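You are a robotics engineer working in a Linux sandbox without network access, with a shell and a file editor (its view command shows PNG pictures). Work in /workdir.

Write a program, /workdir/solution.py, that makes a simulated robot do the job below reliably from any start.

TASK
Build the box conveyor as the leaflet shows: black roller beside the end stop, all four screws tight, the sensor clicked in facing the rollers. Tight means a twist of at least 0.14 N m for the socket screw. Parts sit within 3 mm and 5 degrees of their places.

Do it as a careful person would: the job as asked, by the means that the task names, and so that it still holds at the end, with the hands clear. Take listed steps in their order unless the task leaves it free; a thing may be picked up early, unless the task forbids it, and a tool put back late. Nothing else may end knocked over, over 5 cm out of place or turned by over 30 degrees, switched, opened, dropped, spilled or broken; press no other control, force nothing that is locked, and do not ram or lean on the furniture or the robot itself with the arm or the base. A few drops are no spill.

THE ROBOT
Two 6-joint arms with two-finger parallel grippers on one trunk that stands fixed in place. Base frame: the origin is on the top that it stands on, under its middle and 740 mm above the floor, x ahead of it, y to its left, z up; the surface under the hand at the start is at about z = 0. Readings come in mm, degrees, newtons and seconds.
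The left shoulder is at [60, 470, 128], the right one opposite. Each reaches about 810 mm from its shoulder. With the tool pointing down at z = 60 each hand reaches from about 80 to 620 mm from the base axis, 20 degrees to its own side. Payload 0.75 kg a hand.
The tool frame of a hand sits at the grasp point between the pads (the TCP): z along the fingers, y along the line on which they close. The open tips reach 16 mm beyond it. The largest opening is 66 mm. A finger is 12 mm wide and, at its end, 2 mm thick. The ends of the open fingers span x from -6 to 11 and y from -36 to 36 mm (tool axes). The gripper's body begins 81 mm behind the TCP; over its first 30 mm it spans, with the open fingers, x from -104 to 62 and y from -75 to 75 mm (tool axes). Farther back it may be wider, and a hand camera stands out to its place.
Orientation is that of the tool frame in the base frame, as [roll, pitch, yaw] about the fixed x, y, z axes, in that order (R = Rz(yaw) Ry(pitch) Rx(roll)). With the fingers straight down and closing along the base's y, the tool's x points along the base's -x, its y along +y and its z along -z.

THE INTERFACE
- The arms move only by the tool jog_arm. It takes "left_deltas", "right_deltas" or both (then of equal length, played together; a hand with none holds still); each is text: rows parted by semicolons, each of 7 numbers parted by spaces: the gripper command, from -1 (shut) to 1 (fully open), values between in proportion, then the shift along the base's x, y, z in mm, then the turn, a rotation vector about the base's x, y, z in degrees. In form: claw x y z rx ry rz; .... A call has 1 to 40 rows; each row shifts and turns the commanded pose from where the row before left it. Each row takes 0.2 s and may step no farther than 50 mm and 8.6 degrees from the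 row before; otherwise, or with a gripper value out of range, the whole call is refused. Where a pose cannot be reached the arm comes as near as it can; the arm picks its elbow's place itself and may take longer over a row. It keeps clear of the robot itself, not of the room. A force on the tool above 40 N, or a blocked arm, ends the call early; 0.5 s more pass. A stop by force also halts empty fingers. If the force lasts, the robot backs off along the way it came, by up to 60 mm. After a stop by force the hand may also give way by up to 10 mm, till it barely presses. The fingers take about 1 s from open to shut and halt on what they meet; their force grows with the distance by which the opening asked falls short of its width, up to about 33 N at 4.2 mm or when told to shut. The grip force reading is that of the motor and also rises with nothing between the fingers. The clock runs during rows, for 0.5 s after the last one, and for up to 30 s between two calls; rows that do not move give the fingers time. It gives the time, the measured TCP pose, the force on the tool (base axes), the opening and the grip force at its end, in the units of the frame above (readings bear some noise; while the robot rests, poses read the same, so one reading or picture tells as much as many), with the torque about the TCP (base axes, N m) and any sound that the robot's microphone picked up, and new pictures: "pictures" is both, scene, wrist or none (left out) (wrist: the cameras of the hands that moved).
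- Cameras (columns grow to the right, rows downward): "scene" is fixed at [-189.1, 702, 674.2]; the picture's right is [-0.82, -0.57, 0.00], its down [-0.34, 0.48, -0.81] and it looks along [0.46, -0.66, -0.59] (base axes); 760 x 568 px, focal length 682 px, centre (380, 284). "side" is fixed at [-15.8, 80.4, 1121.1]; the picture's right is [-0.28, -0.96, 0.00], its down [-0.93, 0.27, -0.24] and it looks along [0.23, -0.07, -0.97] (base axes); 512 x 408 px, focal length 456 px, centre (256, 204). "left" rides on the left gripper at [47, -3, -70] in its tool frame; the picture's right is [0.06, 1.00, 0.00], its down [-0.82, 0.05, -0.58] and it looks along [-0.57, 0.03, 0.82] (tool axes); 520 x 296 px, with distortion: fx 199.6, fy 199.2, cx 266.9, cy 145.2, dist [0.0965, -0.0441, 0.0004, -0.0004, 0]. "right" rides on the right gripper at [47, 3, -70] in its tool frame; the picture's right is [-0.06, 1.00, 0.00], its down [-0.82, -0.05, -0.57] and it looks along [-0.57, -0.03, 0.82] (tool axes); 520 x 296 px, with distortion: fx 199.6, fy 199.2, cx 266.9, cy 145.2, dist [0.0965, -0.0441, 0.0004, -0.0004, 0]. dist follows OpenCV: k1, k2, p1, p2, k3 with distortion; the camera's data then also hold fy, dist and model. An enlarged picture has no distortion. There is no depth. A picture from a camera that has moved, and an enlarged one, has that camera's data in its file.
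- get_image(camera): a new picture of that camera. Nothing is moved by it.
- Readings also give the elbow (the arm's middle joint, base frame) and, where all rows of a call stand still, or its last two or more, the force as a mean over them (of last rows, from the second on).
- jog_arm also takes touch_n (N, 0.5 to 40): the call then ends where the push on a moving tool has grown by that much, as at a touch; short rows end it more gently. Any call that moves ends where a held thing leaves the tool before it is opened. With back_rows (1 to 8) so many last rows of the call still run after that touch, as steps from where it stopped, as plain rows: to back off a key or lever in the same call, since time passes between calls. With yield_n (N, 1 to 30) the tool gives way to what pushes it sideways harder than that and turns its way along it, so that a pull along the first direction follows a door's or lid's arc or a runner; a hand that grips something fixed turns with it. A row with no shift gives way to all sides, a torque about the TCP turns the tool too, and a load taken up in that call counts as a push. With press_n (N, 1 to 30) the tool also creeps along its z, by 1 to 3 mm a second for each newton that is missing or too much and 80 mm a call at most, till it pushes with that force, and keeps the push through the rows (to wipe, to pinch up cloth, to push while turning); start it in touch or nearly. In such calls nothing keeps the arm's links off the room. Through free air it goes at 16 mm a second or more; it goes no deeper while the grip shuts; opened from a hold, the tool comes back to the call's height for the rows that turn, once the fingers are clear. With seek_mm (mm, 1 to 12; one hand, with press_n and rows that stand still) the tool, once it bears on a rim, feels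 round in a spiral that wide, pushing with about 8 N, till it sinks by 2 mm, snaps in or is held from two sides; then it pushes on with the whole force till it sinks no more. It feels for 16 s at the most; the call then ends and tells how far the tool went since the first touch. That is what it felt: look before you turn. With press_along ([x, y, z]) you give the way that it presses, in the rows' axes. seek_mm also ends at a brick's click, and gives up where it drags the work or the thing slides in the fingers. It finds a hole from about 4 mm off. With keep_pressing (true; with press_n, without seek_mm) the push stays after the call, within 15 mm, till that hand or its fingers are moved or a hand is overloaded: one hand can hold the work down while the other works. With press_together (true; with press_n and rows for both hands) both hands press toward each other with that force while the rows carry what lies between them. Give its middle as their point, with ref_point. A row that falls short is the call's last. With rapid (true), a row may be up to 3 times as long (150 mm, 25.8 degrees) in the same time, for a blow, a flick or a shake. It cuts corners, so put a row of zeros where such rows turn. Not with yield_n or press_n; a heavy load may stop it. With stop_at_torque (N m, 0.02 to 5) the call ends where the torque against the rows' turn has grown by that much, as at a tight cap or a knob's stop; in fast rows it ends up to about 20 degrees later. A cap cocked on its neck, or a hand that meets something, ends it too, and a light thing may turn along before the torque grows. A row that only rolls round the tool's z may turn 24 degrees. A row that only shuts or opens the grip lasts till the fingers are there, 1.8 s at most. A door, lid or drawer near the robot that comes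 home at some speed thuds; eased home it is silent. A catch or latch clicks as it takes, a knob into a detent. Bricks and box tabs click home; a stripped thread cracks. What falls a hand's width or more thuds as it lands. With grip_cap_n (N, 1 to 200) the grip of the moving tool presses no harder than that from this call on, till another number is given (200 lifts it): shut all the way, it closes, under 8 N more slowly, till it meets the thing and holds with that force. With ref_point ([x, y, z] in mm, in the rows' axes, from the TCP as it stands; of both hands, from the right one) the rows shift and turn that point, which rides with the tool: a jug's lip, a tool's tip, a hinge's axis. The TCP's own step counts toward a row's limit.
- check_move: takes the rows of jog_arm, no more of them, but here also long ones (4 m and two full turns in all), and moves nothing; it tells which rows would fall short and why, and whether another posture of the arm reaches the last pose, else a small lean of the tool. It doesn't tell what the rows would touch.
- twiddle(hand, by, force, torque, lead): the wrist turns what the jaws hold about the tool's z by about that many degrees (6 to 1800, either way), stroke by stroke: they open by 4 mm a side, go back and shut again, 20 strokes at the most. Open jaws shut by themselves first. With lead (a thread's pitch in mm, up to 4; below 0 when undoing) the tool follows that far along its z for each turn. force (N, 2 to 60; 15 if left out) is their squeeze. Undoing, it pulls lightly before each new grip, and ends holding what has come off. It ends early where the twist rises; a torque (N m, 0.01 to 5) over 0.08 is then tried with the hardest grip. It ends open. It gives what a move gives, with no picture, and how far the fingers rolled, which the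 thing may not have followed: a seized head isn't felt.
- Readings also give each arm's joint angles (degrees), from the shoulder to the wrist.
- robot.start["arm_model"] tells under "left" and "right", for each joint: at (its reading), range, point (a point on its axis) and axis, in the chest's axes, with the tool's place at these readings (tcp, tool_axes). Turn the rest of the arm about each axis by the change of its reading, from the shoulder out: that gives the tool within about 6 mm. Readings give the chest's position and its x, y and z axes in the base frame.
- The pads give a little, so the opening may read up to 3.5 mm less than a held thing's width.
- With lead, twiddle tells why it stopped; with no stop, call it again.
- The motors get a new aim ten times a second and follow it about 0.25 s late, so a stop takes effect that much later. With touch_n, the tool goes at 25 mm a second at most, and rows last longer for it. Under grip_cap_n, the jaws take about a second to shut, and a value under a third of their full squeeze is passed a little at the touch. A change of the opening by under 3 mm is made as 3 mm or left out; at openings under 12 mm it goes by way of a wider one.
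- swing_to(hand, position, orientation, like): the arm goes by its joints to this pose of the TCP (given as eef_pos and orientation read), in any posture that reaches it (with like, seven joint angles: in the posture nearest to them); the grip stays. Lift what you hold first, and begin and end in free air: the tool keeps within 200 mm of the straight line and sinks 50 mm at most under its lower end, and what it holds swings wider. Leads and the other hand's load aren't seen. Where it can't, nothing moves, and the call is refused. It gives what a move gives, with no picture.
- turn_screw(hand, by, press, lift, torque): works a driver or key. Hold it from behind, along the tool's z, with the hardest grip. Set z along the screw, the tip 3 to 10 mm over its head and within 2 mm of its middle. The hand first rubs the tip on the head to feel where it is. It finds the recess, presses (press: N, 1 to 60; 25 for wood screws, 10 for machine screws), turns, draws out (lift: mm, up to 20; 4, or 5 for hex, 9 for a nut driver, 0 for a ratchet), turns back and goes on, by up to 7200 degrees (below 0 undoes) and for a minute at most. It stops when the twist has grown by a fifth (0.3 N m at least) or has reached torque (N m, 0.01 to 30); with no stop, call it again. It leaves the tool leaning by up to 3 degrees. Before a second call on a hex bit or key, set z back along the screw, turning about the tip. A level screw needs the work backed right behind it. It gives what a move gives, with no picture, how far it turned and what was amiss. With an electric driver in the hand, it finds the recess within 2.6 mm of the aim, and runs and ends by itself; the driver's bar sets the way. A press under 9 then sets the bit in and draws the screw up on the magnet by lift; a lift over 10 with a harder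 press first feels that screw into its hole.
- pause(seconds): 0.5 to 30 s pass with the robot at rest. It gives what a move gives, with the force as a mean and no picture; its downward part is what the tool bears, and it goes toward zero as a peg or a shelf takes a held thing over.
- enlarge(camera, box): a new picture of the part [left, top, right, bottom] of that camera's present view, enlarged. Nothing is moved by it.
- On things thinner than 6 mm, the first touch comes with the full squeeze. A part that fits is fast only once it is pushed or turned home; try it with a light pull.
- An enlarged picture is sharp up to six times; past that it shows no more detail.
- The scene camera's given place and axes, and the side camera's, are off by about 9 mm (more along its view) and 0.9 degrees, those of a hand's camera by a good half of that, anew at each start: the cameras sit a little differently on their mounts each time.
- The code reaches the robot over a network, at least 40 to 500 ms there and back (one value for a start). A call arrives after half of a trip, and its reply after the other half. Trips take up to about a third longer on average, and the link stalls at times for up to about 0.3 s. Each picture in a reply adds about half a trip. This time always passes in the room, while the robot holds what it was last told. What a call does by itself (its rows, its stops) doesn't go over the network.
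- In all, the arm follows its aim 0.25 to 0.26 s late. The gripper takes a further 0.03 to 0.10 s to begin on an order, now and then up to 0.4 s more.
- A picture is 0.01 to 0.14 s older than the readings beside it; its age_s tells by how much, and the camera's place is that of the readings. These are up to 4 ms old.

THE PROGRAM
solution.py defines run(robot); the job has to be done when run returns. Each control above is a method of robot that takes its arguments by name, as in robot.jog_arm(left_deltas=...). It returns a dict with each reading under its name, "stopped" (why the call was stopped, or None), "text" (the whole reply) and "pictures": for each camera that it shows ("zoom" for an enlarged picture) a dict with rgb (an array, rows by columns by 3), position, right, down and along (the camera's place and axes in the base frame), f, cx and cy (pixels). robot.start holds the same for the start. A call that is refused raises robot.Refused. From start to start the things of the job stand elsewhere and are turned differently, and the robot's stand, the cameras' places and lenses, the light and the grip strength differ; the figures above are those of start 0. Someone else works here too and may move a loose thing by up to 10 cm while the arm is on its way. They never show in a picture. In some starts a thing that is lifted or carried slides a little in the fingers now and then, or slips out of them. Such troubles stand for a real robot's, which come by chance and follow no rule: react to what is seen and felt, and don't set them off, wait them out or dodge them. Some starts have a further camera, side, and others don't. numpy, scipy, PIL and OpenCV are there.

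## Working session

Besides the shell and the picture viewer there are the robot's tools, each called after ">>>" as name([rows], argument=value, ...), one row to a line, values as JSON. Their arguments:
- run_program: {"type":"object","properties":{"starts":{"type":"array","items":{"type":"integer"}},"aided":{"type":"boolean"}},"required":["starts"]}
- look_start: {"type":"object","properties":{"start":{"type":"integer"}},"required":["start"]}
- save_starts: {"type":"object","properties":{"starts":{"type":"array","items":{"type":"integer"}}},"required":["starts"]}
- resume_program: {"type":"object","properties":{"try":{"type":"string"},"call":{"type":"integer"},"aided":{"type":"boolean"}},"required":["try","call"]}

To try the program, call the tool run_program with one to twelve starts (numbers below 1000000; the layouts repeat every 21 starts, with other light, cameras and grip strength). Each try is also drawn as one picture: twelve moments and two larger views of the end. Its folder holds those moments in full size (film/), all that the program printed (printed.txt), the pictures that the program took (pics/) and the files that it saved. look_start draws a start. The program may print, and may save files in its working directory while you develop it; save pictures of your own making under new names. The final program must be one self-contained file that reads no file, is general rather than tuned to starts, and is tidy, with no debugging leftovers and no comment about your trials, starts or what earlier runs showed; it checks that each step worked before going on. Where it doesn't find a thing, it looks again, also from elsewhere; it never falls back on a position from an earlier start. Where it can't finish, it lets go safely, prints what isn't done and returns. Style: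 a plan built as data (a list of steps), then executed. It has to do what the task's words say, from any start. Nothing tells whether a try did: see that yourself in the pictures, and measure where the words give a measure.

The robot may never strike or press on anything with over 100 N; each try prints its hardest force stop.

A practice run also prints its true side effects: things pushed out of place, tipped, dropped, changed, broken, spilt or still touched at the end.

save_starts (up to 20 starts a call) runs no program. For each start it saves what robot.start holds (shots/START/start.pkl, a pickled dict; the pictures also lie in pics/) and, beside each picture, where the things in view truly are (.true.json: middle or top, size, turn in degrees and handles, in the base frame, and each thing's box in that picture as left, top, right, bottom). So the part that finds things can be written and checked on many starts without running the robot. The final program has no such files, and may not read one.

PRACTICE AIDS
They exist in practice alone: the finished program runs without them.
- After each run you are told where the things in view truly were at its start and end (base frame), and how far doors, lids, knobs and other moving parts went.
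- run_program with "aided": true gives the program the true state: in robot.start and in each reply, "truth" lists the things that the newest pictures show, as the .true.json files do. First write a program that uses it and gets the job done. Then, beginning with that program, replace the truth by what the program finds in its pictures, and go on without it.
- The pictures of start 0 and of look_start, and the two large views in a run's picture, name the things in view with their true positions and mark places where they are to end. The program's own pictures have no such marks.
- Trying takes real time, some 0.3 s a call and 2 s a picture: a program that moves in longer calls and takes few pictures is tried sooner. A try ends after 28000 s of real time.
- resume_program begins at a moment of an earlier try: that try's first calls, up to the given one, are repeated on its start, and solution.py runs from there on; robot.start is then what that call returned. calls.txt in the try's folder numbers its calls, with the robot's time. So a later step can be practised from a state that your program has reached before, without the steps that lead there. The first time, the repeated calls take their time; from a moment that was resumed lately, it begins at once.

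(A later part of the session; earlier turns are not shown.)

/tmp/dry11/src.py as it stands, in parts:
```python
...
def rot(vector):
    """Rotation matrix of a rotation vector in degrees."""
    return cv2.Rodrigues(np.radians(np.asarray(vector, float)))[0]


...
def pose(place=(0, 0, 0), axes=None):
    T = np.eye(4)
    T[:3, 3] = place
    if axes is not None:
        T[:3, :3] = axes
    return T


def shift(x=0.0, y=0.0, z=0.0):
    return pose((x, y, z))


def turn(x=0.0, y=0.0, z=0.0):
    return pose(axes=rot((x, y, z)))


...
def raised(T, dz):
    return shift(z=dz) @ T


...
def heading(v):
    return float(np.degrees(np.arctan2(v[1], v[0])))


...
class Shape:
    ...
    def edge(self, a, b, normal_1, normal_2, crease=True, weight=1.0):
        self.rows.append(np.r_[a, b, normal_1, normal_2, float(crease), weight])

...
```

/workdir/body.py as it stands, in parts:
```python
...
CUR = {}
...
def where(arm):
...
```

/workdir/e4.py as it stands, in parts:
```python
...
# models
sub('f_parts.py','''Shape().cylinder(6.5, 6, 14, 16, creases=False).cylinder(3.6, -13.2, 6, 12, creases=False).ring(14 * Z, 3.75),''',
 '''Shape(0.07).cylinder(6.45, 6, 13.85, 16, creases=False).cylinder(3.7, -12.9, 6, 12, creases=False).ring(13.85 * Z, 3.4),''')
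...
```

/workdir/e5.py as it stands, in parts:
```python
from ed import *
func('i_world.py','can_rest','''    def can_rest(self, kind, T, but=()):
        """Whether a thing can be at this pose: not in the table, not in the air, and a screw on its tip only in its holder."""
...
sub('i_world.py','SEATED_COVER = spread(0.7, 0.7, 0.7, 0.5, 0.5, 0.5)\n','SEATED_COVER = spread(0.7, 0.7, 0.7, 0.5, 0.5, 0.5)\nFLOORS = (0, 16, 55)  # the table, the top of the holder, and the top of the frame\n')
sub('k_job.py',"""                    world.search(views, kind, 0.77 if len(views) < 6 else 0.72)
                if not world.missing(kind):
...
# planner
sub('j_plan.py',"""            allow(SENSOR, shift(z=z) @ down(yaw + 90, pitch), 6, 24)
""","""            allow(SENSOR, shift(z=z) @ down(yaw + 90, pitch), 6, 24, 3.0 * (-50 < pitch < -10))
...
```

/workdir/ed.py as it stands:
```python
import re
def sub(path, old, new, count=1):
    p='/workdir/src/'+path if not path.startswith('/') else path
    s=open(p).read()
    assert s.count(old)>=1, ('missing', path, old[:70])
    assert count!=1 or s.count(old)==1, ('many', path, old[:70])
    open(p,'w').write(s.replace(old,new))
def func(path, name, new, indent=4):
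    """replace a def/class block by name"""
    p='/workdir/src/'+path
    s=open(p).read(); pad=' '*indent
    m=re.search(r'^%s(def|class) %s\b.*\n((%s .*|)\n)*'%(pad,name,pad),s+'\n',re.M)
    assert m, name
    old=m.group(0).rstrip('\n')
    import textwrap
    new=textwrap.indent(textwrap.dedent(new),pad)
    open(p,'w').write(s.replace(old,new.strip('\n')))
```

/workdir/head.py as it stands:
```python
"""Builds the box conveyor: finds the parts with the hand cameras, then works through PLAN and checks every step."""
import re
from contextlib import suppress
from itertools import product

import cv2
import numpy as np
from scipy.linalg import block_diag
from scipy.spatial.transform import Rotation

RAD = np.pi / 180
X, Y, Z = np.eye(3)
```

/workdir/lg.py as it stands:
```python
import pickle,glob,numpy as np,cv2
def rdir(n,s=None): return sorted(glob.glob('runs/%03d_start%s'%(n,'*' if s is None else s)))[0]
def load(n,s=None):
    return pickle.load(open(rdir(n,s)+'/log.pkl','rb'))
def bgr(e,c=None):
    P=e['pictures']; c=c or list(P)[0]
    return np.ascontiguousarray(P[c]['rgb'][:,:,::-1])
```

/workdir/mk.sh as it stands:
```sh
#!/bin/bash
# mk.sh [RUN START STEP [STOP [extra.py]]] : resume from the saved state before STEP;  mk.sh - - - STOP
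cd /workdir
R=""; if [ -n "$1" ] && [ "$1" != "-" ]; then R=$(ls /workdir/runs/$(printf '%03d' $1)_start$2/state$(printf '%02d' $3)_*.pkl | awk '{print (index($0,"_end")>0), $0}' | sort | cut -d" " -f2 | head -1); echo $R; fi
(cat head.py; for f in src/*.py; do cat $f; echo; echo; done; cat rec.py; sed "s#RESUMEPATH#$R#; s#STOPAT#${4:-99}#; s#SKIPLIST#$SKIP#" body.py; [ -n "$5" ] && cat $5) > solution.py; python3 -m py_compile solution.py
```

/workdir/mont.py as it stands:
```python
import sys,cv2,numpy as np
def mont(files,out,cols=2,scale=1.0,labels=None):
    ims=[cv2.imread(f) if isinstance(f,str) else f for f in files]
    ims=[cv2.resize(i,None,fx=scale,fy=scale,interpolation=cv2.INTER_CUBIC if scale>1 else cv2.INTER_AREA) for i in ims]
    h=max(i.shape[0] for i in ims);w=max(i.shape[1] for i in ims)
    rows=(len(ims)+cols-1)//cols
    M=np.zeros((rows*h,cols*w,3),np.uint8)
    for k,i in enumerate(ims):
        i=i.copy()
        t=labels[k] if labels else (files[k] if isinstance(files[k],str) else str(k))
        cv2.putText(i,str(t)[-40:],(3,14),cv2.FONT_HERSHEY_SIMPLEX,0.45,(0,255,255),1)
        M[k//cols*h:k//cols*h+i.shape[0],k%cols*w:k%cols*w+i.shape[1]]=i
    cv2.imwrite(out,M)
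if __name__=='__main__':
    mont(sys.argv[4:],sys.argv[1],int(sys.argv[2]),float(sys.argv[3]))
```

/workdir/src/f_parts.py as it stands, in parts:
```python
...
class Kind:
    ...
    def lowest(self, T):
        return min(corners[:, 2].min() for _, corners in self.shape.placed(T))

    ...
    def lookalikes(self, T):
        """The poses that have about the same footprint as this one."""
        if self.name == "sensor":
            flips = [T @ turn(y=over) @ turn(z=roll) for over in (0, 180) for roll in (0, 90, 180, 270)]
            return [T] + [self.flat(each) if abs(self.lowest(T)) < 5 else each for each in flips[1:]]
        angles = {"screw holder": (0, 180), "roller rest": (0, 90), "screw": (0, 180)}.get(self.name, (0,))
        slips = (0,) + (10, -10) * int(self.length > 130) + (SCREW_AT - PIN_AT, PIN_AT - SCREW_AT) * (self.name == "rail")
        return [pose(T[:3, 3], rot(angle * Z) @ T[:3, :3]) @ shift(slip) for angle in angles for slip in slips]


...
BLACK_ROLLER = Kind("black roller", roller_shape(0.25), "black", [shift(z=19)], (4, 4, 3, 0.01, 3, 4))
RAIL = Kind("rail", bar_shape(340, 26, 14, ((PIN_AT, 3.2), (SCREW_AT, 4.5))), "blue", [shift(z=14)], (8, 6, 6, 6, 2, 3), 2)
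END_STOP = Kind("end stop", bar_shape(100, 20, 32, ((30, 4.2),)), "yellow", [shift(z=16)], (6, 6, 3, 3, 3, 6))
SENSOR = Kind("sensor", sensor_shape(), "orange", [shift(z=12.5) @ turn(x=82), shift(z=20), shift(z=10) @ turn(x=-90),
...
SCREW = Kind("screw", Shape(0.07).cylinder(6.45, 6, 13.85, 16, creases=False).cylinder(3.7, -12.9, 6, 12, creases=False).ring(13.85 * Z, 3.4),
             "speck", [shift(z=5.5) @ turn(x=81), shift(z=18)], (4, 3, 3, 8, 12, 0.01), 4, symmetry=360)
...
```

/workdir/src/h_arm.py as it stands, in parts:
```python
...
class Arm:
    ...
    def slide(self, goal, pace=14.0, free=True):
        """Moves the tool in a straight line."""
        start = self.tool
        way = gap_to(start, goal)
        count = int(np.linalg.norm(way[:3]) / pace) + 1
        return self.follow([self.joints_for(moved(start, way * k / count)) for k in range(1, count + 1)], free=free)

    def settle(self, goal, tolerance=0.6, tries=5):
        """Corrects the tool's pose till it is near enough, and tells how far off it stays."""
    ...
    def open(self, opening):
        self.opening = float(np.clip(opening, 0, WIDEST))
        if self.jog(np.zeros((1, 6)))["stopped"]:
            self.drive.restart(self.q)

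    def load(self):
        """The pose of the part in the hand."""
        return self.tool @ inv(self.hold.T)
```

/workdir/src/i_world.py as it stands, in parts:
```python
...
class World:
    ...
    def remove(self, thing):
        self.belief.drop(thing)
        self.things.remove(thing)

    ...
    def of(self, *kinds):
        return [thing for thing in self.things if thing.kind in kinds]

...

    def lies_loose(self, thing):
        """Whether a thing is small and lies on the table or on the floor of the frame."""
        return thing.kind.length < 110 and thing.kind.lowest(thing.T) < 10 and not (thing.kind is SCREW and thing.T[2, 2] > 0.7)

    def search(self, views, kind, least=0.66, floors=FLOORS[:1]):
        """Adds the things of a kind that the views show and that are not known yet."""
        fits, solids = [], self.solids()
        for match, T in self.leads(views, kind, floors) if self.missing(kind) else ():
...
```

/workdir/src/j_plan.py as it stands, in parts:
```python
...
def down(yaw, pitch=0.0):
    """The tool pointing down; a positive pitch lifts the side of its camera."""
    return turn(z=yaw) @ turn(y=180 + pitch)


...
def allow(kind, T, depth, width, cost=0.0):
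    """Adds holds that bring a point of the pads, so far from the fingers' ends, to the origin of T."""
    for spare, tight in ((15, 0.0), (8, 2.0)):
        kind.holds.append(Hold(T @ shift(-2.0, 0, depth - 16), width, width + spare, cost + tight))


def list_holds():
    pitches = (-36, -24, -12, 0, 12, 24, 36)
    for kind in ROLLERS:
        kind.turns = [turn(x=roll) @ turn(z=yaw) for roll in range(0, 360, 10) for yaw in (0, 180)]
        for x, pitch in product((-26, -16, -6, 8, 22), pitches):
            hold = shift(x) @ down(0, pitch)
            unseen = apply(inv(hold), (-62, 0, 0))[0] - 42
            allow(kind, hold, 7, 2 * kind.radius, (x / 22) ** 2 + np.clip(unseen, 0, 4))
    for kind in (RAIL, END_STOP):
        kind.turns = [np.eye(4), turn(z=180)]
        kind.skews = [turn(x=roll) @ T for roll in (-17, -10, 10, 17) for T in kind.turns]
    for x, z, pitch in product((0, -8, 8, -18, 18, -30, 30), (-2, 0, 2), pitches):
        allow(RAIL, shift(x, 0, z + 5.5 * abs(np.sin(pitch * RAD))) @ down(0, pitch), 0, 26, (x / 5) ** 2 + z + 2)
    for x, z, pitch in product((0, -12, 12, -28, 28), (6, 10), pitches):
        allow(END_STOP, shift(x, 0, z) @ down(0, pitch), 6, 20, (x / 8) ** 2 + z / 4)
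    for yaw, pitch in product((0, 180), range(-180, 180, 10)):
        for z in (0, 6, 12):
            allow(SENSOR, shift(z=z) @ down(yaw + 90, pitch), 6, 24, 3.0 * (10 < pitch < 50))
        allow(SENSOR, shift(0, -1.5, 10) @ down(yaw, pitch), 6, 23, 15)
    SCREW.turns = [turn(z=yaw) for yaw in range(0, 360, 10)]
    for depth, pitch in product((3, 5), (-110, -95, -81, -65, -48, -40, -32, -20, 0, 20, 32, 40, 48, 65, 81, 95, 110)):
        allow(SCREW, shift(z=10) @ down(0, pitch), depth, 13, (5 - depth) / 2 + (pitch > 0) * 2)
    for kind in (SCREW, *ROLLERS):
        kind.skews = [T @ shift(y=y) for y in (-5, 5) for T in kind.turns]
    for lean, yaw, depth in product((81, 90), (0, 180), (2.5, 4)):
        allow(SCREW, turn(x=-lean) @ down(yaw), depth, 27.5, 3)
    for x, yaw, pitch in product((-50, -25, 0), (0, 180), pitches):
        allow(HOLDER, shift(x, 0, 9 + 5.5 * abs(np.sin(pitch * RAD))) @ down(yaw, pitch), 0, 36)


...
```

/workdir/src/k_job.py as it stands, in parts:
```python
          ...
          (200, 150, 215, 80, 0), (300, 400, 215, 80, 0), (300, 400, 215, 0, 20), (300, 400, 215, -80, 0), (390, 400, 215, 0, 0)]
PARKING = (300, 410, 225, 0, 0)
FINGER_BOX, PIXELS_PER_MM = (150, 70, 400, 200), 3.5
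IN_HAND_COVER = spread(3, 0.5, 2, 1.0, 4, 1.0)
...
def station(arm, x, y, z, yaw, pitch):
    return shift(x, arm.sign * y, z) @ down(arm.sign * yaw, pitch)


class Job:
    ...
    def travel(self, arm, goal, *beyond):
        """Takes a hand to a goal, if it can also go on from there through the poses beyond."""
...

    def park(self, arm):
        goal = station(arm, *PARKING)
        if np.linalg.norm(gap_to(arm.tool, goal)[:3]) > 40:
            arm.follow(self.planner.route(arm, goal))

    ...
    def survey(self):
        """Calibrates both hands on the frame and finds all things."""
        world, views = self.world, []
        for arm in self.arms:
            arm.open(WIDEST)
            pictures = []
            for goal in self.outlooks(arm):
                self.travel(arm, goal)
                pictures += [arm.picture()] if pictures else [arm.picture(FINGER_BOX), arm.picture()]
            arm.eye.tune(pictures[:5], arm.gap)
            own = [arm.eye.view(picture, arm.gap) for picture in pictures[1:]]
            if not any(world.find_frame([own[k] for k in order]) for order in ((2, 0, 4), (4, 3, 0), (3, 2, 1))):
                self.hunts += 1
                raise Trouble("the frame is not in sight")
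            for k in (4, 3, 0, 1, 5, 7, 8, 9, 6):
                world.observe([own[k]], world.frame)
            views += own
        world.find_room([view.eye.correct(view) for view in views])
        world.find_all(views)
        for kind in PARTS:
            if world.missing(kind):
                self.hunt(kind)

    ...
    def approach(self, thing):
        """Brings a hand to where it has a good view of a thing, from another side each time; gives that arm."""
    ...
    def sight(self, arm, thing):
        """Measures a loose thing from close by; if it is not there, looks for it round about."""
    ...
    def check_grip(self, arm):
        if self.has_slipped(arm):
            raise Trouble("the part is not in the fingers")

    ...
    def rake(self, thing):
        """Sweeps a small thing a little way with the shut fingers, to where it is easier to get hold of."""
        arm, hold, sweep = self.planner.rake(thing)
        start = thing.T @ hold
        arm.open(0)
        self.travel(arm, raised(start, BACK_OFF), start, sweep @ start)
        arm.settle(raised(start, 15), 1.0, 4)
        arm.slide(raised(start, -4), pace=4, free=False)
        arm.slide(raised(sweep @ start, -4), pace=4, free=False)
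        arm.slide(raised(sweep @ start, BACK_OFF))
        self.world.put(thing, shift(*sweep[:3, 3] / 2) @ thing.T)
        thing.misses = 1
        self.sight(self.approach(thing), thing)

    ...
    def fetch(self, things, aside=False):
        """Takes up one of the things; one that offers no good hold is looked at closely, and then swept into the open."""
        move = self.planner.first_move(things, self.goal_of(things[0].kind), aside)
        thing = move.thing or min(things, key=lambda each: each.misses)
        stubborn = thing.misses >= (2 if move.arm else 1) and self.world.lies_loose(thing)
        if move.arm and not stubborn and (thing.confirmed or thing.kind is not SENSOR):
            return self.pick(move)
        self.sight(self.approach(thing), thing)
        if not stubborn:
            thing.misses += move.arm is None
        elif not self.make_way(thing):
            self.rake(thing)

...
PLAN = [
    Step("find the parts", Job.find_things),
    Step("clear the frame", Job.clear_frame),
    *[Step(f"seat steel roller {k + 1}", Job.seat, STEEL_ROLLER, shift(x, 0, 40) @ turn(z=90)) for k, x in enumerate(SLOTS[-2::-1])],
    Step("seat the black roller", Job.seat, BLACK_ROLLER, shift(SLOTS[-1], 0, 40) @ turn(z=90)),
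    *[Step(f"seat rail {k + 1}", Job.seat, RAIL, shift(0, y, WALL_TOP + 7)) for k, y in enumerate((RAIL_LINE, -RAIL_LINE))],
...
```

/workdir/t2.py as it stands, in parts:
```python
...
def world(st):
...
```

```bash
cd /workdir; cat > e1.py <<'EOF'
from ed import *
sub('f_parts.py', '''"blue", [shift(z=14)], (8, 6, 6, 6, 2, 3), 2)''', '''"blue", [shift(z=14), shift(z=13) @ turn(x=90)],
            (8, 6, 6, 6, 2, 3), 2)''')
sub('f_parts.py', '''"yellow", [shift(z=16)], (6, 6, 3, 3, 3, 6))''', '''"yellow", [shift(z=16), shift(z=10) @ turn(x=90), shift(z=50) @ turn(y=90)],
                (6, 6, 3, 3, 3, 6))''')
sub('f_parts.py', '''        return [pose(T[:3, 3], rot(angle * Z) @ T[:3, :3]) @ shift(slip) for angle in angles for slip in slips]
''', '''        rolled = [raised(T @ turn(x=90), self.lowest(T) - self.lowest(T @ turn(x=90)))] * (self.name in ("rail", "end stop"))
        return [pose(T[:3, 3], rot(angle * Z) @ T[:3, :3]) @ shift(slip) for angle in angles for slip in slips] + rolled
''')
sub('j_plan.py', '''        kind.turns = [np.eye(4), turn(z=180)]
''', '''        kind.turns = [np.eye(4), turn(z=180), turn(x=180), turn(y=180)]
''')
sub('j_plan.py', '''    for yaw, pitch in product((0, 180), range(-180, 180, 10)):
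''', '''    for pitch, (roll, width) in product((-50, -45, -40, 40, 45, 50), ((0, 20), (90, 32))):  # a fallen one is righted by way of its end
        allow(END_STOP, turn(x=roll) @ shift(38 * np.sign(pitch), 0, 3) @ down(0, pitch), 6, width, 20)
    for yaw, pitch in product((0, 180), range(-180, 180, 10)):
''')
sub('j_plan.py', '''        for arm in self.arms:
            cost, room = np.where(free.min(0) > -2, -merit, np.inf), np.full(count, 12.0)
''', '''        merit -= 60 * np.abs(way @ thing.T[:3, 0]) * (kind.length > 60)
        for arm in self.arms:
            cost, room = np.where(free.min(0) > -2, -merit, np.inf), np.full(count, 12.0)
''')
func('i_world.py', 'lies_loose', '''
def lies_loose(self, thing):
    """Whether a thing may be swept aside: a small one on the table or on the floor of the frame, or a rail on its edge."""
    if thing.kind is RAIL:
        return abs(thing.T[2, 1]) > 0.7
    return thing.kind.length < 110 and thing.kind.lowest(thing.T) < 10 and not (thing.kind is SCREW and thing.T[2, 2] > 0.7)
''')
sub('k_job.py', '''PARKING = (300, 410, 225, 0, 0)
''', '''PARKING, RESTING = (300, 410, 225, 0, 0), (390, 410, 225, 0, 0)
''')
sub('k_job.py', '''    def park(self, arm):
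        goal = station(arm, *PARKING)
''', '''    def park(self, arm, place=PARKING):
        goal = station(arm, *place)
''')
sub('k_job.py', '''        for arm in self.arms:
            self.park(arm)
        return True
''', '''        for arm in self.arms:
            self.park(arm, RESTING)
        return True
''')
sub('k_job.py', '''"""Sweeps a small thing a little way with the shut fingers, to where it is easier to get hold of."""''', '''"""Sweeps a thing a little way with the shut fingers, so that it is easier to get hold of."""''')
EOF
PYTHONPATH=. python3 e1.py
cat > x_drop.py <<'EOF'
_ins = Job.insert
def _drop(self, arm, step, turned):
    if step.kind is END_STOP and not CUR.get('dropped'):
        CUR['dropped'] = True
        arm.slide(raised(arm.origin @ turn(x=38), 7) @ arm.hold.T)
        arm.open(62)
        arm.slide(raised(arm.tool, 60))
        arm.open(0)
        self.check_grip(arm)
    return _ins(self, arm, step, turned)
Job.insert = _drop
EOF
./mk.sh 42 73 19 99 x_drop.py
```

```text
/workdir/runs/042_start73/state19_1126.pkl
```

>>> resume_program(try="042_start73", call=1126, aided=true)

```text
start 73: the program ran to its end; ended at 1453 s after 158 calls; force stops 0; side effects: none; picture: runs/043_start73/film.png
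truly, at the start (base frame, mm): steel roller middle [351.0, 502.0, 14.0], turned 119.0 degrees; steel roller middle [280.0, 384.0, 22.0], turned -90.0 degrees; steel roller middle [280.0, 336.0, 22.0], turned -90.0 degrees; steel roller middle [210.0, 237.0, 14.0], turned 108.0 degrees; steel roller middle [487.0, 415.0, 22.0], turned -83.0 degrees; steel roller middle [492.0, 368.0, 22.0], turned -83.0 degrees; brake roller middle [462.0, 240.0, 14.0], turned 77.0 degrees; guide rail middle [455.0, 21.0, 19.0], turned -87.0 degrees; guide rail middle [515.0, 25.0, 19.0], turned -87.0 degrees; end stop middle [455.0, -240.0, 16.0], turned 12.0 degrees; socket screw middle [136.0, -238.0, 18.0], turned -64.0 degrees; socket screw middle [284.0, -177.0, 5.0], turned -141.0 degrees; socket screw middle [169.0, -306.0, 18.0], turned -64.0 degrees; socket screw middle [186.0, -340.0, 18.0], turned -64.0 degrees; box sensor middle [355.0, -444.0, 11.0], turned -95.0 degrees; roller rest middle [280.0, 360.0, 14.0], turned -90.0 degrees
truly, at the end (base frame, mm): steel roller middle [303.0, 185.0, 40.0], turned -90.0 degrees; steel roller middle [303.0, 135.0, 40.0], turned 90.0 degrees; steel roller middle [303.0, 85.0, 40.0], turned 90.0 degrees; steel roller middle [303.0, -65.0, 40.0], turned 90.0 degrees; steel roller middle [303.0, 35.0, 40.0], turned -90.0 degrees; steel roller middle [303.0, -15.0, 40.0], turned -90.0 degrees; brake roller middle [303.0, -115.0, 40.0], turned 90.0 degrees; guide rail middle [234.0, 35.0, 57.0], turned -90.0 degrees; guide rail middle [372.0, 35.0, 57.0], turned -90.0 degrees; end stop middle [303.0, -155.0, 56.0], turned 90.0 degrees; socket screw middle [372.0, -90.0, 58.0], turned -163.0 degrees; socket screw middle [234.0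, 160.0, 58.0], turned -171.0 degrees; socket screw middle [234.0, -90.0, 58.0], turned 67.0 degrees; box sensor middle [399.0, 10.0, 66.0], turned -90.0 degrees; hex driver middle [204.0, -379.0, 65.0], turned -64.0 degrees; roller rest middle [492.0, 367.0, 14.0], turned -83.0 degrees
65 121 16 6
```

```bash
cd /workdir; sed -n '1,/STEP 20/p' runs/043_start73/notes.txt | cut -c1-220
```

```text
0 1243s STEP 19 seat the end stop
0 1243s  plan right end stop 454.5 -239.2 16.0 cost 2 tilt 0 hold 2 0 16 -0 -180 -0 open 35 spot False
1 1244s    open r 35 gap 34.7
2 1249s    move l tool 298.5 409.7 226.5 miss -1.5 -0.3 1.5 F 13 -5 3 
3 1254s    move r tool 453.6 -238.8 76.1 miss -0.4 -1.6 -0.9 F -13 -9 1 
5 1254s   confirm True end stop 453.5 -239.6 16.3 err -1.5 0.4 0.3 fits end:0.88/358/0.7
6 1255s    move r tool 452.6 -238.3 53.6 miss -0.5 -0.4 -1.2 F 1 2 5 
8 1255s   confirm True end stop 453.3 -239.8 16.4 err -1.7 0.2 0.4 fits end:0.88/380/0.7
9 1256s    move r tool 451.9 -238.4 40.7 miss -1.1 -0.4 0.2 F 1 2 6 
10 1257s    move r tool 452.6 -238.3 32.0 miss -0.3 -0.3 -0.4 F 2 1 6 
11 1258s    open r 0 gap 19.1
12 1260s    move r tool 452.1 -238.8 74.7 miss -0.3 0.2 -1.2 F 1 -0 -10 
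13 1262s    move r tool 459.7 -237.8 31.8 miss -1.4 -0.9 -3.0 F -25 -12 -0 
14 1264s    open r 62 gap 60.8
15 1265s !! seat the end stop: the right arm was stopped: out of reach
16 1267s    open r 0 gap 0.0
17 1268s    open r 35 gap 35.1
18 1270s    move r tool 437.2 -248.2 130.0 miss 2.2 1.9 11.5 F 27 14 1 
19 1271s    open r 66.00 gap 65.9
20 1278s    move r tool 392.1 -144.8 216.7 miss 2.6 2.4 1.6 F 18 20 8 
22 1284s    move r tool 364.7 -134.4 216.7 miss 0.9 2.1 1.9 F 11 14 3 
23 1284s   search end stop 2 ['441 -244 16']
23 1284s  plan right end stop 441.1 -244.2 16.0 cost 2 tilt 0 hold 2 0 16 -0 -180 -0 open 35 spot False
24 1286s    open r 35 gap 35.1
25 1288s    move r tool 443.1 -239.6 78.9 miss 2.3 2.8 1.8 F 15 10 -2 
27 1288s   confirm True end stop 439.5 -243.4 16.2 err -1.5 0.6 0.2 fits end:0.88/342/0.7
28 1290s    move r tool 441.4 -240.9 57.5 miss 2.2 0.9 2.8 F 2 1 6 
30 1290s   confirm True end stop 439.3 -243.4 16.2 err -1.7 0.6 0.2 fits end:0.88/366/0.7
31 1291s    move r tool 439.2 -241.2 40.2 miss 0.3 0.5 -0.1 F 2 -0 6 
32 1292s    move r tool 438.0 -241.0 31.7 miss -0.8 0.5 -0.5 F 1 1 6 
33 1293s    open r 0 gap 19.1
34 1295s    move r tool 437.5 -241.3 74.8 miss -0.4 -0.1 -1.1 F 2 0 -10 
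35 1299s    move r seat -0.6 0.6 40.0 ends -0.2 -0.0 0.2 miss 0.5 0.7 1.0 F -0 0 6 
38 1299s   measure True seat -0.1 1.0 40.4 ends -0.2 -0.0 0.9 hold 3.5 0.3 14.2 0.3 -178.8 -1.5 err -0.8 0.4 -0.7 S 302.2 -154.8 q 23 87 -4 70 -127 end:0.88/487/0.9 fra:0.83/102/1.0
39 1300s    move r seat 0.4 0.5 20.8 ends -0.2 -0.0 -0.1 miss 0.5 -0.5 -0.2 F 1 2 5 
42 1300s   measure True seat 0.5 -0.4 19.7 ends -0.2 -0.0 -0.9 hold 2.5 0.3 15.2 0.3 -179.9 -0.9 err -1.3 -0.2 -1.4 S 302.2 -154.8 q 25 88 -3 69 -127 end:0.83/463/0.9 fra:0.74/63/1.0
43 1302s    move r seat 0.5 0.2 19.7 ends -0.2 -0.0 -0.0 miss 0.2 -0.5 -0.3 F 11 13 -2 
44 1302s    move r seat 0.4 0.3 19.9 ends -0.2 -0.0 -0.0 miss 0.3 -0.4 0.9 F 7 10 -2 
45 1304s    move r seat -0.2 -0.3 9.2 ends -0.2 -0.0 -0.1 miss -0.3 0.2 -0.8 F -0 0 6 
46 1305s    move r seat -0.2 -0.1 -1.8 ends -0.1 -0.0 0.0 miss -0.1 0.3 2.2 F 2 4 14 
49 1305s   measure True seat 0.0 -0.2 -1.1 ends -0.2 -0.0 -0.4 hold 2.4 0.6 14.5 -0.1 179.5 0.6 err -1.0 0.2 -1.3 S 302.2 -154.8 q 26 91 -4 64 -126 end:0.86/414/1.0 fra:0.82/82/1.0
50 1306s    open r 35 gap 35.1
51 1308s    move r tool 299.8 -153.8 90.1 miss 0.2 -0.1 1.1 F 2 1 -8 
52 1308s    move r tool 299.8 -154.0 112.7 miss 0.1 -0.4 0.1 F 1 1 -8 
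54 1308s   home True fra:0.84/79/1.0 end:0.88/351/0.8 end:0.54/378/0.8 end:0.69/375/0.8 end:0.57/360/0.8
54 1308s STEP 20 set the sensor
```

View /workdir/runs/043_start73/film.png

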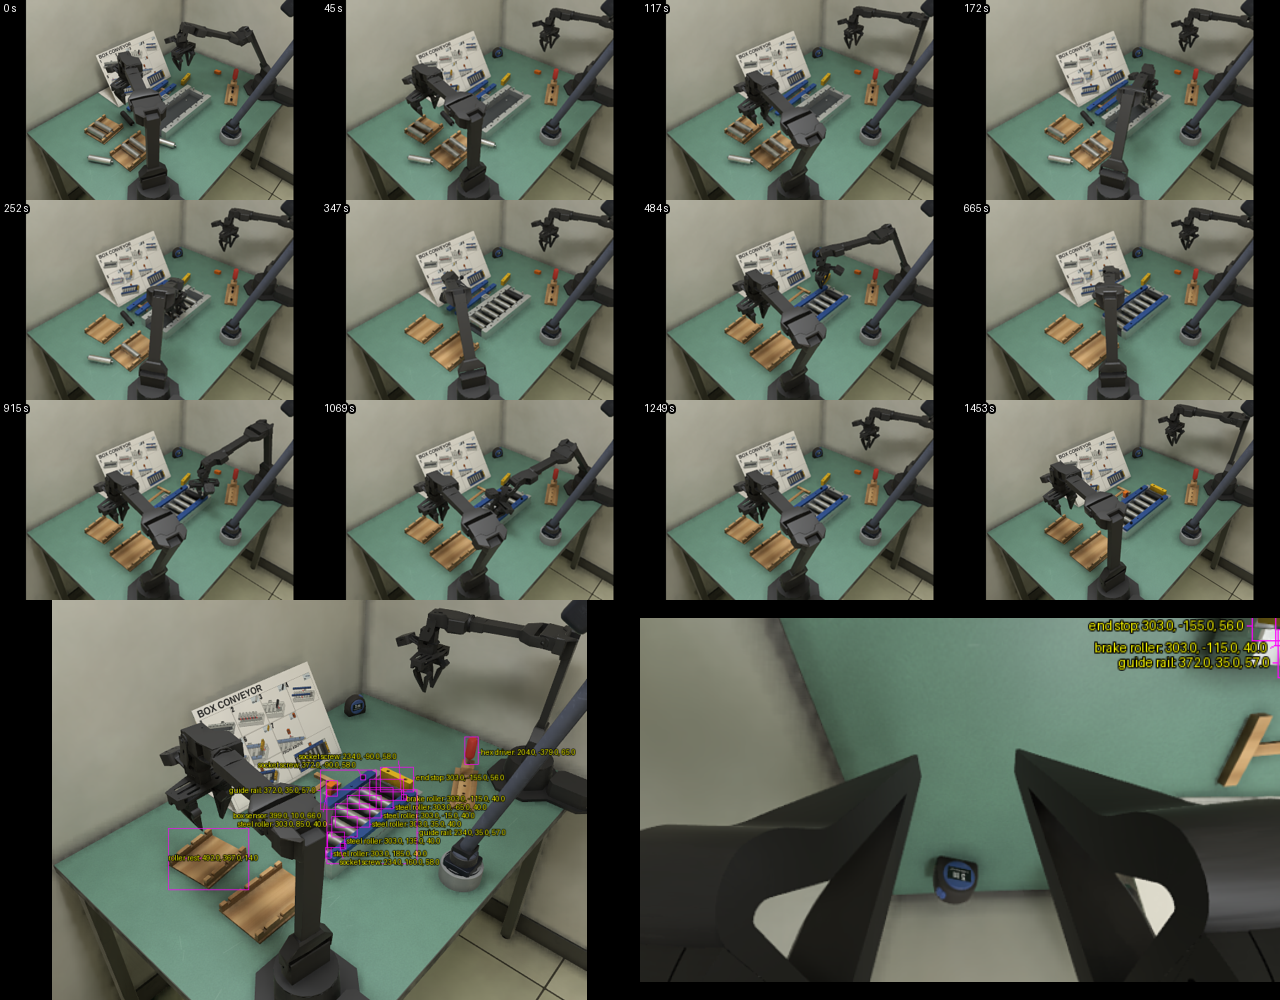

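```bash
cd /workdir; cat st.py | head -30; cat > t1.py <<'EOF'
import glob,pickle,sys
exec(open('dev.py').read())
class U(pickle.Unpickler):
    def persistent_load(s,n):
        return PLAN[int(n[4:])] if n.startswith('PLAN') else globals().get(n)
for f in sorted(glob.glob('runs/04[02]_start*/state01_*.pkl')):
    k,job=U(open(f,'rb')).load()
    print(f, [c[:,1].max().round() for _,c in job.world.room if c[:,2].max()>900 and c[:,0].max()>800], job.world.room[-1][1].min(0).round(), job.world.room[-1][1].max(0).round())
EOF
python3 t1.py
```

```text
from dev import *
import sys, __main__
def state(run,start,step):
    f=sorted(glob.glob('/workdir/runs/%03d_start%d/state%02d_*.pkl'%(run,start,step)),key=lambda n:'_end' in n)[0]
    class U(pickle.Unpickler):
        def persistent_load(s,n): return PLAN[int(n[4:])] if n.startswith('PLAN') else globals().get(n)
    return U(open(f,'rb')).load()[1]
if __name__=='__main__':
    job=state(*map(int,sys.argv[1:4]))
    for t in job.world.things: print(t.kind.name, t.T[:3,3], round(heading(t.T[:3,0])))
runs/040_start42/state01_46.pkl [np.float64(-681.0)] [ 485. -291.  -10.] [703. 139. 271.]
runs/040_start45/state01_46.pkl [np.float64(-633.0)] [ 562. -242.    1.] [735. 175. 272.]
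runs/040_start51/state01_46.pkl [np.float64(-633.0)] [ 574. -241.    4.] [744. 177. 276.]
runs/040_start52/state01_46.pkl [np.float64(-581.0)] [ 525. -225.    9.] [732. 204. 286.]
runs/040_start53/state01_46.pkl [np.float64(-685.0)] [ 511. -293.    3.] [683. 126. 277.]
runs/040_start56/state01_46.pkl [np.float64(-629.0)] [ 556. -206.    6.] [732. 213. 278.]
runs/040_start57/state01_46.pkl [np.float64(-633.0)] [ 571. -237.    5.] [743. 180. 276.]
runs/040_start59/state01_46.pkl [np.float64(-633.0)] [ 560. -291.    2.] [733. 126. 274.]
runs/042_start63/state01_46.pkl [np.float64(-681.0)] [ 490. -301.    0.] [691. 127. 272.]
runs/042_start67/state01_46.pkl [np.float64(-629.0)] [ 571. -251.    2.] [749. 170. 279.]
runs/042_start68/state01_46.pkl [np.float64(-633.0)] [ 553. -239.    3.] [738. 183. 279.]
runs/042_start73/state01_46.pkl [np.float64(-581.0)] [ 554. -227.    4.] [738. 197. 278.]
runs/042_start76/state01_46.pkl [np.float64(-577.0)] [ 562. -147.    4.] [735. 271. 276.]
runs/042_start79/state01_46.pkl [np.float64(-633.0)] [ 550. -243.    3.] [742. 184. 277.]
runs/042_start80/state01_46.pkl [np.float64(-633.0)] [ 559. -290.    4.] [731. 126. 274.]
runs/042_start82/state01_46.pkl [np.float64(-581.0)] [ 575. -224.    5.] [752. 195. 278.]
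```

```bash
cd /workdir; sed -i 's/(390, 410, 225, 0, 0)$/(440, 440, 225, 0, 0)/' src/k_job.py; grep -n RESTING src/k_job.py
cat > x_drop.py <<'EOF'
_seat = Job.seat
def _drop(self, step):
    if step.kind is END_STOP and not CUR.get('dropped'):
        CUR['dropped'] = True
        thing = self.world.of(END_STOP)[0]; arm = self.arms[1]
        self.sight(self.approach(thing), thing)
        c = thing.T[:3, 3].copy(); w = thing.T[:3, 1].copy(); w *= -np.sign(w[1]) if abs(w[1]) > 0.5 else -np.sign(w[0])
        arm.open(0)
        start = shift(*(c[:2] - 22 * w[:2]), 26 + 16) @ down(heading(thing.T[:3, 0]) % 180 - 180 * (heading(thing.T[:3, 0]) % 180 > 90))
        self.travel(arm, raised(start, 45))
        arm.settle(start, 1.0, 3)
        arm.slide(shift(*(45 * w)) @ start, pace=6, free=False)
        arm.slide(raised(arm.tool, 50))
        self.world.remove(thing); self.last_seen, self.lost = c, True
    return _seat(self, step)
for s in PLAN:
    if s.action is _seat: s.action = _drop
EOF
./mk.sh 42 73 19 20 x_drop.py
```

```text
6:PARKING, RESTING = (300, 410, 225, 0, 0), (440, 440, 225, 0, 0)
482:            self.park(arm, RESTING)
/workdir/runs/042_start73/state19_1126.pkl
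```

>>> resume_program(try="042_start73", call=1126, aided=true)

```text
start 73: the program ran to its end; ended at 1303 s after 48 calls; force stops 0; side effects: none; picture: runs/044_start73/film.png
truly, at the start (base frame, mm): steel roller middle [351.0, 502.0, 14.0], turned 119.0 degrees; steel roller middle [280.0, 384.0, 22.0], turned -90.0 degrees; steel roller middle [280.0, 336.0, 22.0], turned -90.0 degrees; steel roller middle [210.0, 237.0, 14.0], turned 108.0 degrees; steel roller middle [487.0, 415.0, 22.0], turned -83.0 degrees; steel roller middle [492.0, 368.0, 22.0], turned -83.0 degrees; brake roller middle [462.0, 240.0, 14.0], turned 77.0 degrees; guide rail middle [455.0, 21.0, 19.0], turned -87.0 degrees; guide rail middle [515.0, 25.0, 19.0], turned -87.0 degrees; end stop middle [455.0, -240.0, 16.0], turned 12.0 degrees; socket screw middle [136.0, -238.0, 18.0], turned -64.0 degrees; socket screw middle [284.0, -177.0, 5.0], turned -141.0 degrees; socket screw middle [169.0, -306.0, 18.0], turned -64.0 degrees; socket screw middle [186.0, -340.0, 18.0], turned -64.0 degrees; box sensor middle [355.0, -444.0, 11.0], turned -95.0 degrees; roller rest middle [280.0, 360.0, 14.0], turned -90.0 degrees
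truly, at the end (base frame, mm): steel roller middle [303.0, 185.0, 40.0], turned -90.0 degrees; steel roller middle [303.0, 135.0, 40.0], turned 90.0 degrees; steel roller middle [303.0, 85.0, 40.0], turned 90.0 degrees; steel roller middle [303.0, -65.0, 40.0], turned 90.0 degrees; steel roller middle [303.0, 35.0, 40.0], turned -90.0 degrees; steel roller middle [303.0, -15.0, 40.0], turned -90.0 degrees; brake roller middle [303.0, -115.0, 40.0], turned 90.0 degrees; guide rail middle [234.0, 35.0, 57.0], turned -90.0 degrees; guide rail middle [372.0, 35.0, 57.0], turned -90.0 degrees; end stop middle [303.0, -155.0, 56.0], turned -90.0 degrees; socket screw middle [372.0, -90.0, 58.0], turned -163.0 degrees; socket screw middle [234.0, 160.0, 58.0], turned -171.0 degrees; socket screw middle [372.0, 160.0, 58.0], turned -49.0 degrees; socket screw middle [234.0, -90.0, 58.0], turned 67.0 degrees; box sensor middle [355.0, -444.0, 11.0], turned -95.0 degrees; roller rest middle [280.0, 361.0, 14.0], turned -90.0 degrees
59
```

```bash
cd /workdir; sed -n '1,/STEP 20/p' runs/044_start73/notes.txt | cut -c1-220 | head -120
```

```text
0 1243s STEP 19 seat the end stop
1 1244s    open r 66.00 gap 65.9
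2 1249s    move l tool 298.6 409.8 226.1 miss -1.4 -0.2 1.1 F 11 -4 3 
3 1252s    move r tool 453.8 -240.4 94.9 miss -0.7 -1.2 -2.1 F -13 -9 -0 
5 1252s   confirm True end stop 453.8 -240.0 16.4 err -1.2 0.0 0.4 fits end:0.87/564/1.0
6 1254s    open r 0 gap 0.0
7 1259s    move r tool 474.3 -235.6 85.4 miss -1.0 -0.3 -1.6 F -10 -6 -0 
8 1261s    move r tool 475.3 -236.9 40.9 miss -0.0 -1.5 -1.0 F 1 2 5 
9 1262s    move r tool 475.9 -235.5 40.6 miss 0.6 -0.1 -1.3 F -14 -10 1 
10 1263s    move r tool 475.5 -234.0 43.4 miss 0.2 1.4 1.4 F 10 6 -6 
11 1265s    move r tool 431.7 -244.2 42.3 miss 0.3 0.6 0.7 F 16 9 -3 
12 1267s    move r tool 431.0 -244.1 91.4 miss -0.7 0.1 -0.8 F 2 1 -8 
13 1268s    open r 66.00 gap 65.5
14 1271s    move r tool 360.6 -148.0 212.3 miss 0.2 -0.5 -2.7 F -11 -16 -7 
16 1277s    move r tool 343.1 -144.1 213.4 miss 1.4 -0.3 -1.6 F -12 -16 -8 
17 1277s   search end stop 2 ['421 -250 16']
17 1277s  plan right end stop 420.5 -249.5 16.0 cost 2 tilt 0 hold 2 0 16 -0 -180 -0 open 35 spot False
18 1279s    open r 35 gap 34.7
19 1281s    move r tool 420.9 -248.4 75.4 miss 0.8 -0.8 -1.6 F 14 10 -1 
21 1281s   confirm True end stop 418.6 -248.5 16.2 err -1.4 0.5 0.2 fits end:0.88/356/0.7
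22 1283s    move r tool 418.8 -247.8 53.3 miss 0.6 -1.0 -1.4 F 2 1 6 
24 1283s   confirm True end stop 418.6 -248.5 16.2 err -1.4 0.5 0.2 fits end:0.88/382/0.7
25 1284s    move r tool 418.3 -246.5 40.7 miss 0.0 0.1 0.4 F 1 2 6 
26 1285s    move r tool 419.1 -246.9 31.0 miss 0.8 -0.2 -1.2 F -3 -2 4 
27 1286s    open r 0 gap 19.1
28 1288s    move r tool 417.4 -247.3 74.6 miss -0.5 -0.1 -0.2 F 1 0 -9 
29 1293s    move r seat 2.3 1.5 37.8 ends -0.0 -0.0 0.1 miss 1.5 -2.2 -1.2 F 2 1 6 
32 1293s   measure True seat 2.2 1.5 38.2 ends -0.0 -0.0 -0.2 hold 1.4 0.0 13.2 0.0 -179.6 -0.5 err -1.3 0.1 -0.0 S 302.2 -154.8 q 23 87 -4 70 52 end:0.88/465/0.9 fra:0.82/37/1.0
33 1294s    move r seat 1.2 1.3 20.4 ends 0.1 -0.0 -0.0 miss 1.3 -1.3 -0.6 F 2 0 5 
36 1294s   measure True seat 1.2 1.6 19.5 ends 0.1 -0.0 0.5 hold 1.1 0.1 14.1 -0.0 179.6 -0.6 err -0.2 1.0 -0.7 S 302.2 -154.8 q 24 90 -4 66 53 end:0.85/458/0.9 fra:0.82/21/1.0
37 1296s    move r seat 0.5 -0.3 19.5 ends -0.1 -0.0 -0.0 miss -0.3 -0.4 -0.5 F -8 -12 -2 
38 1296s    move r seat -0.1 -0.1 18.8 ends 0.0 -0.0 -0.1 miss -0.1 0.1 -0.3 F 1 2 6 
39 1298s    move r seat -0.5 0.2 9.9 ends 0.1 -0.0 -0.0 miss 0.2 0.5 -0.1 F 1 1 5 
40 1299s    move r seat -0.1 0.2 -1.6 ends 0.2 -0.0 0.1 miss 0.2 0.1 2.4 F 4 6 15 
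43 1299s   measure True seat -0.3 0.7 -1.0 ends 0.2 -0.0 0.4 hold 0.6 0.3 13.5 -0.1 179.1 0.5 err -0.0 0.5 -1.2 S 302.2 -154.8 q 26 91 -4 63 53 end:0.86/418/1.0 fra:0.82/51/1.0
44 1300s    open r 35 gap 35.1
45 1302s    move r tool 303.1 -154.9 88.5 miss -0.3 -0.2 0.4 F -0 1 -9 
46 1302s    move r tool 303.2 -154.9 110.8 miss -0.0 -0.2 -0.2 F 0 1 -8 
48 1302s   home True fra:0.82/51/1.0 end:0.88/357/0.9 end:0.47/390/0.8 end:0.57/374/0.8 end:0.68/383/0.8
```

```bash
cd /workdir; sed -i 's/start = shift(\*(c\[:2\] - 22 \* w\[:2\]), 26 + 16)/start = shift(*(c[:2] - 2 * w[:2]), 32 + 16)/; s/arm.settle(start, 1.0, 3)/arm.settle(raised(start, 12), 1.0, 3); start = raised(start, -3); arm.slide(start, pace=4, free=False)/; s/shift(\*(45 \* w))/shift(*(30 * w))/' x_drop.py; ./mk.sh 42 73 19 20 x_drop.py
```

```text
/workdir/runs/042_start73/state19_1126.pkl
```

>>> resume_program(try="042_start73", call=1126, aided=true)

```text
start 73: the program ran to its end; ended at 1368 s after 96 calls; force stops 0; side effects: none; picture: runs/045_start73/film.png
truly, at the start (base frame, mm): steel roller middle [351.0, 502.0, 14.0], turned 119.0 degrees; steel roller middle [280.0, 384.0, 22.0], turned -90.0 degrees; steel roller middle [280.0, 336.0, 22.0], turned -90.0 degrees; steel roller middle [210.0, 237.0, 14.0], turned 108.0 degrees; steel roller middle [487.0, 415.0, 22.0], turned -83.0 degrees; steel roller middle [492.0, 368.0, 22.0], turned -83.0 degrees; brake roller middle [462.0, 240.0, 14.0], turned 77.0 degrees; guide rail middle [455.0, 21.0, 19.0], turned -87.0 degrees; guide rail middle [515.0, 25.0, 19.0], turned -87.0 degrees; end stop middle [455.0, -240.0, 16.0], turned 12.0 degrees; socket screw middle [136.0, -238.0, 18.0], turned -64.0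 degrees; socket screw middle [284.0, -177.0, 5.0], turned -141.0 degrees; socket screw middle [169.0, -306.0, 18.0], turned -64.0 degrees; socket screw middle [186.0, -340.0, 18.0], turned -64.0 degrees; box sensor middle [355.0, -444.0, 11.0], turned -95.0 degrees; roller rest middle [280.0, 360.0, 14.0], turned -90.0 degrees
truly, at the end (base frame, mm): steel roller middle [303.0, 185.0, 40.0], turned -90.0 degrees; steel roller middle [303.0, 135.0, 40.0], turned 90.0 degrees; steel roller middle [303.0, 85.0, 40.0], turned 90.0 degrees; steel roller middle [303.0, -65.0, 40.0], turned 90.0 degrees; steel roller middle [303.0, 35.0, 40.0], turned -90.0 degrees; steel roller middle [303.0, -15.0, 40.0], turned -90.0 degrees; brake roller middle [303.0, -115.0, 40.0], turned 90.0 degrees; guide rail middle [234.0, 35.0, 57.0], turned -90.0 degrees; guide rail middle [372.0, 35.0, 57.0], turned -90.0 degrees; end stop middle [303.0, -155.0, 56.0], turned 90.0 degrees; socket screw middle [372.0, -90.0, 58.0], turned -163.0 degrees; socket screw middle [234.0, 160.0, 58.0], turned -171.0 degrees; socket screw middle [372.0, 160.0, 58.0], turned -49.0 degrees; socket screw middle [234.0, -90.0, 58.0], turned 67.0 degrees; box sensor middle [355.0, -444.0, 11.0], turned -95.0 degrees; roller rest middle [280.0, 361.0, 14.0], turned -90.0 degrees
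124
```

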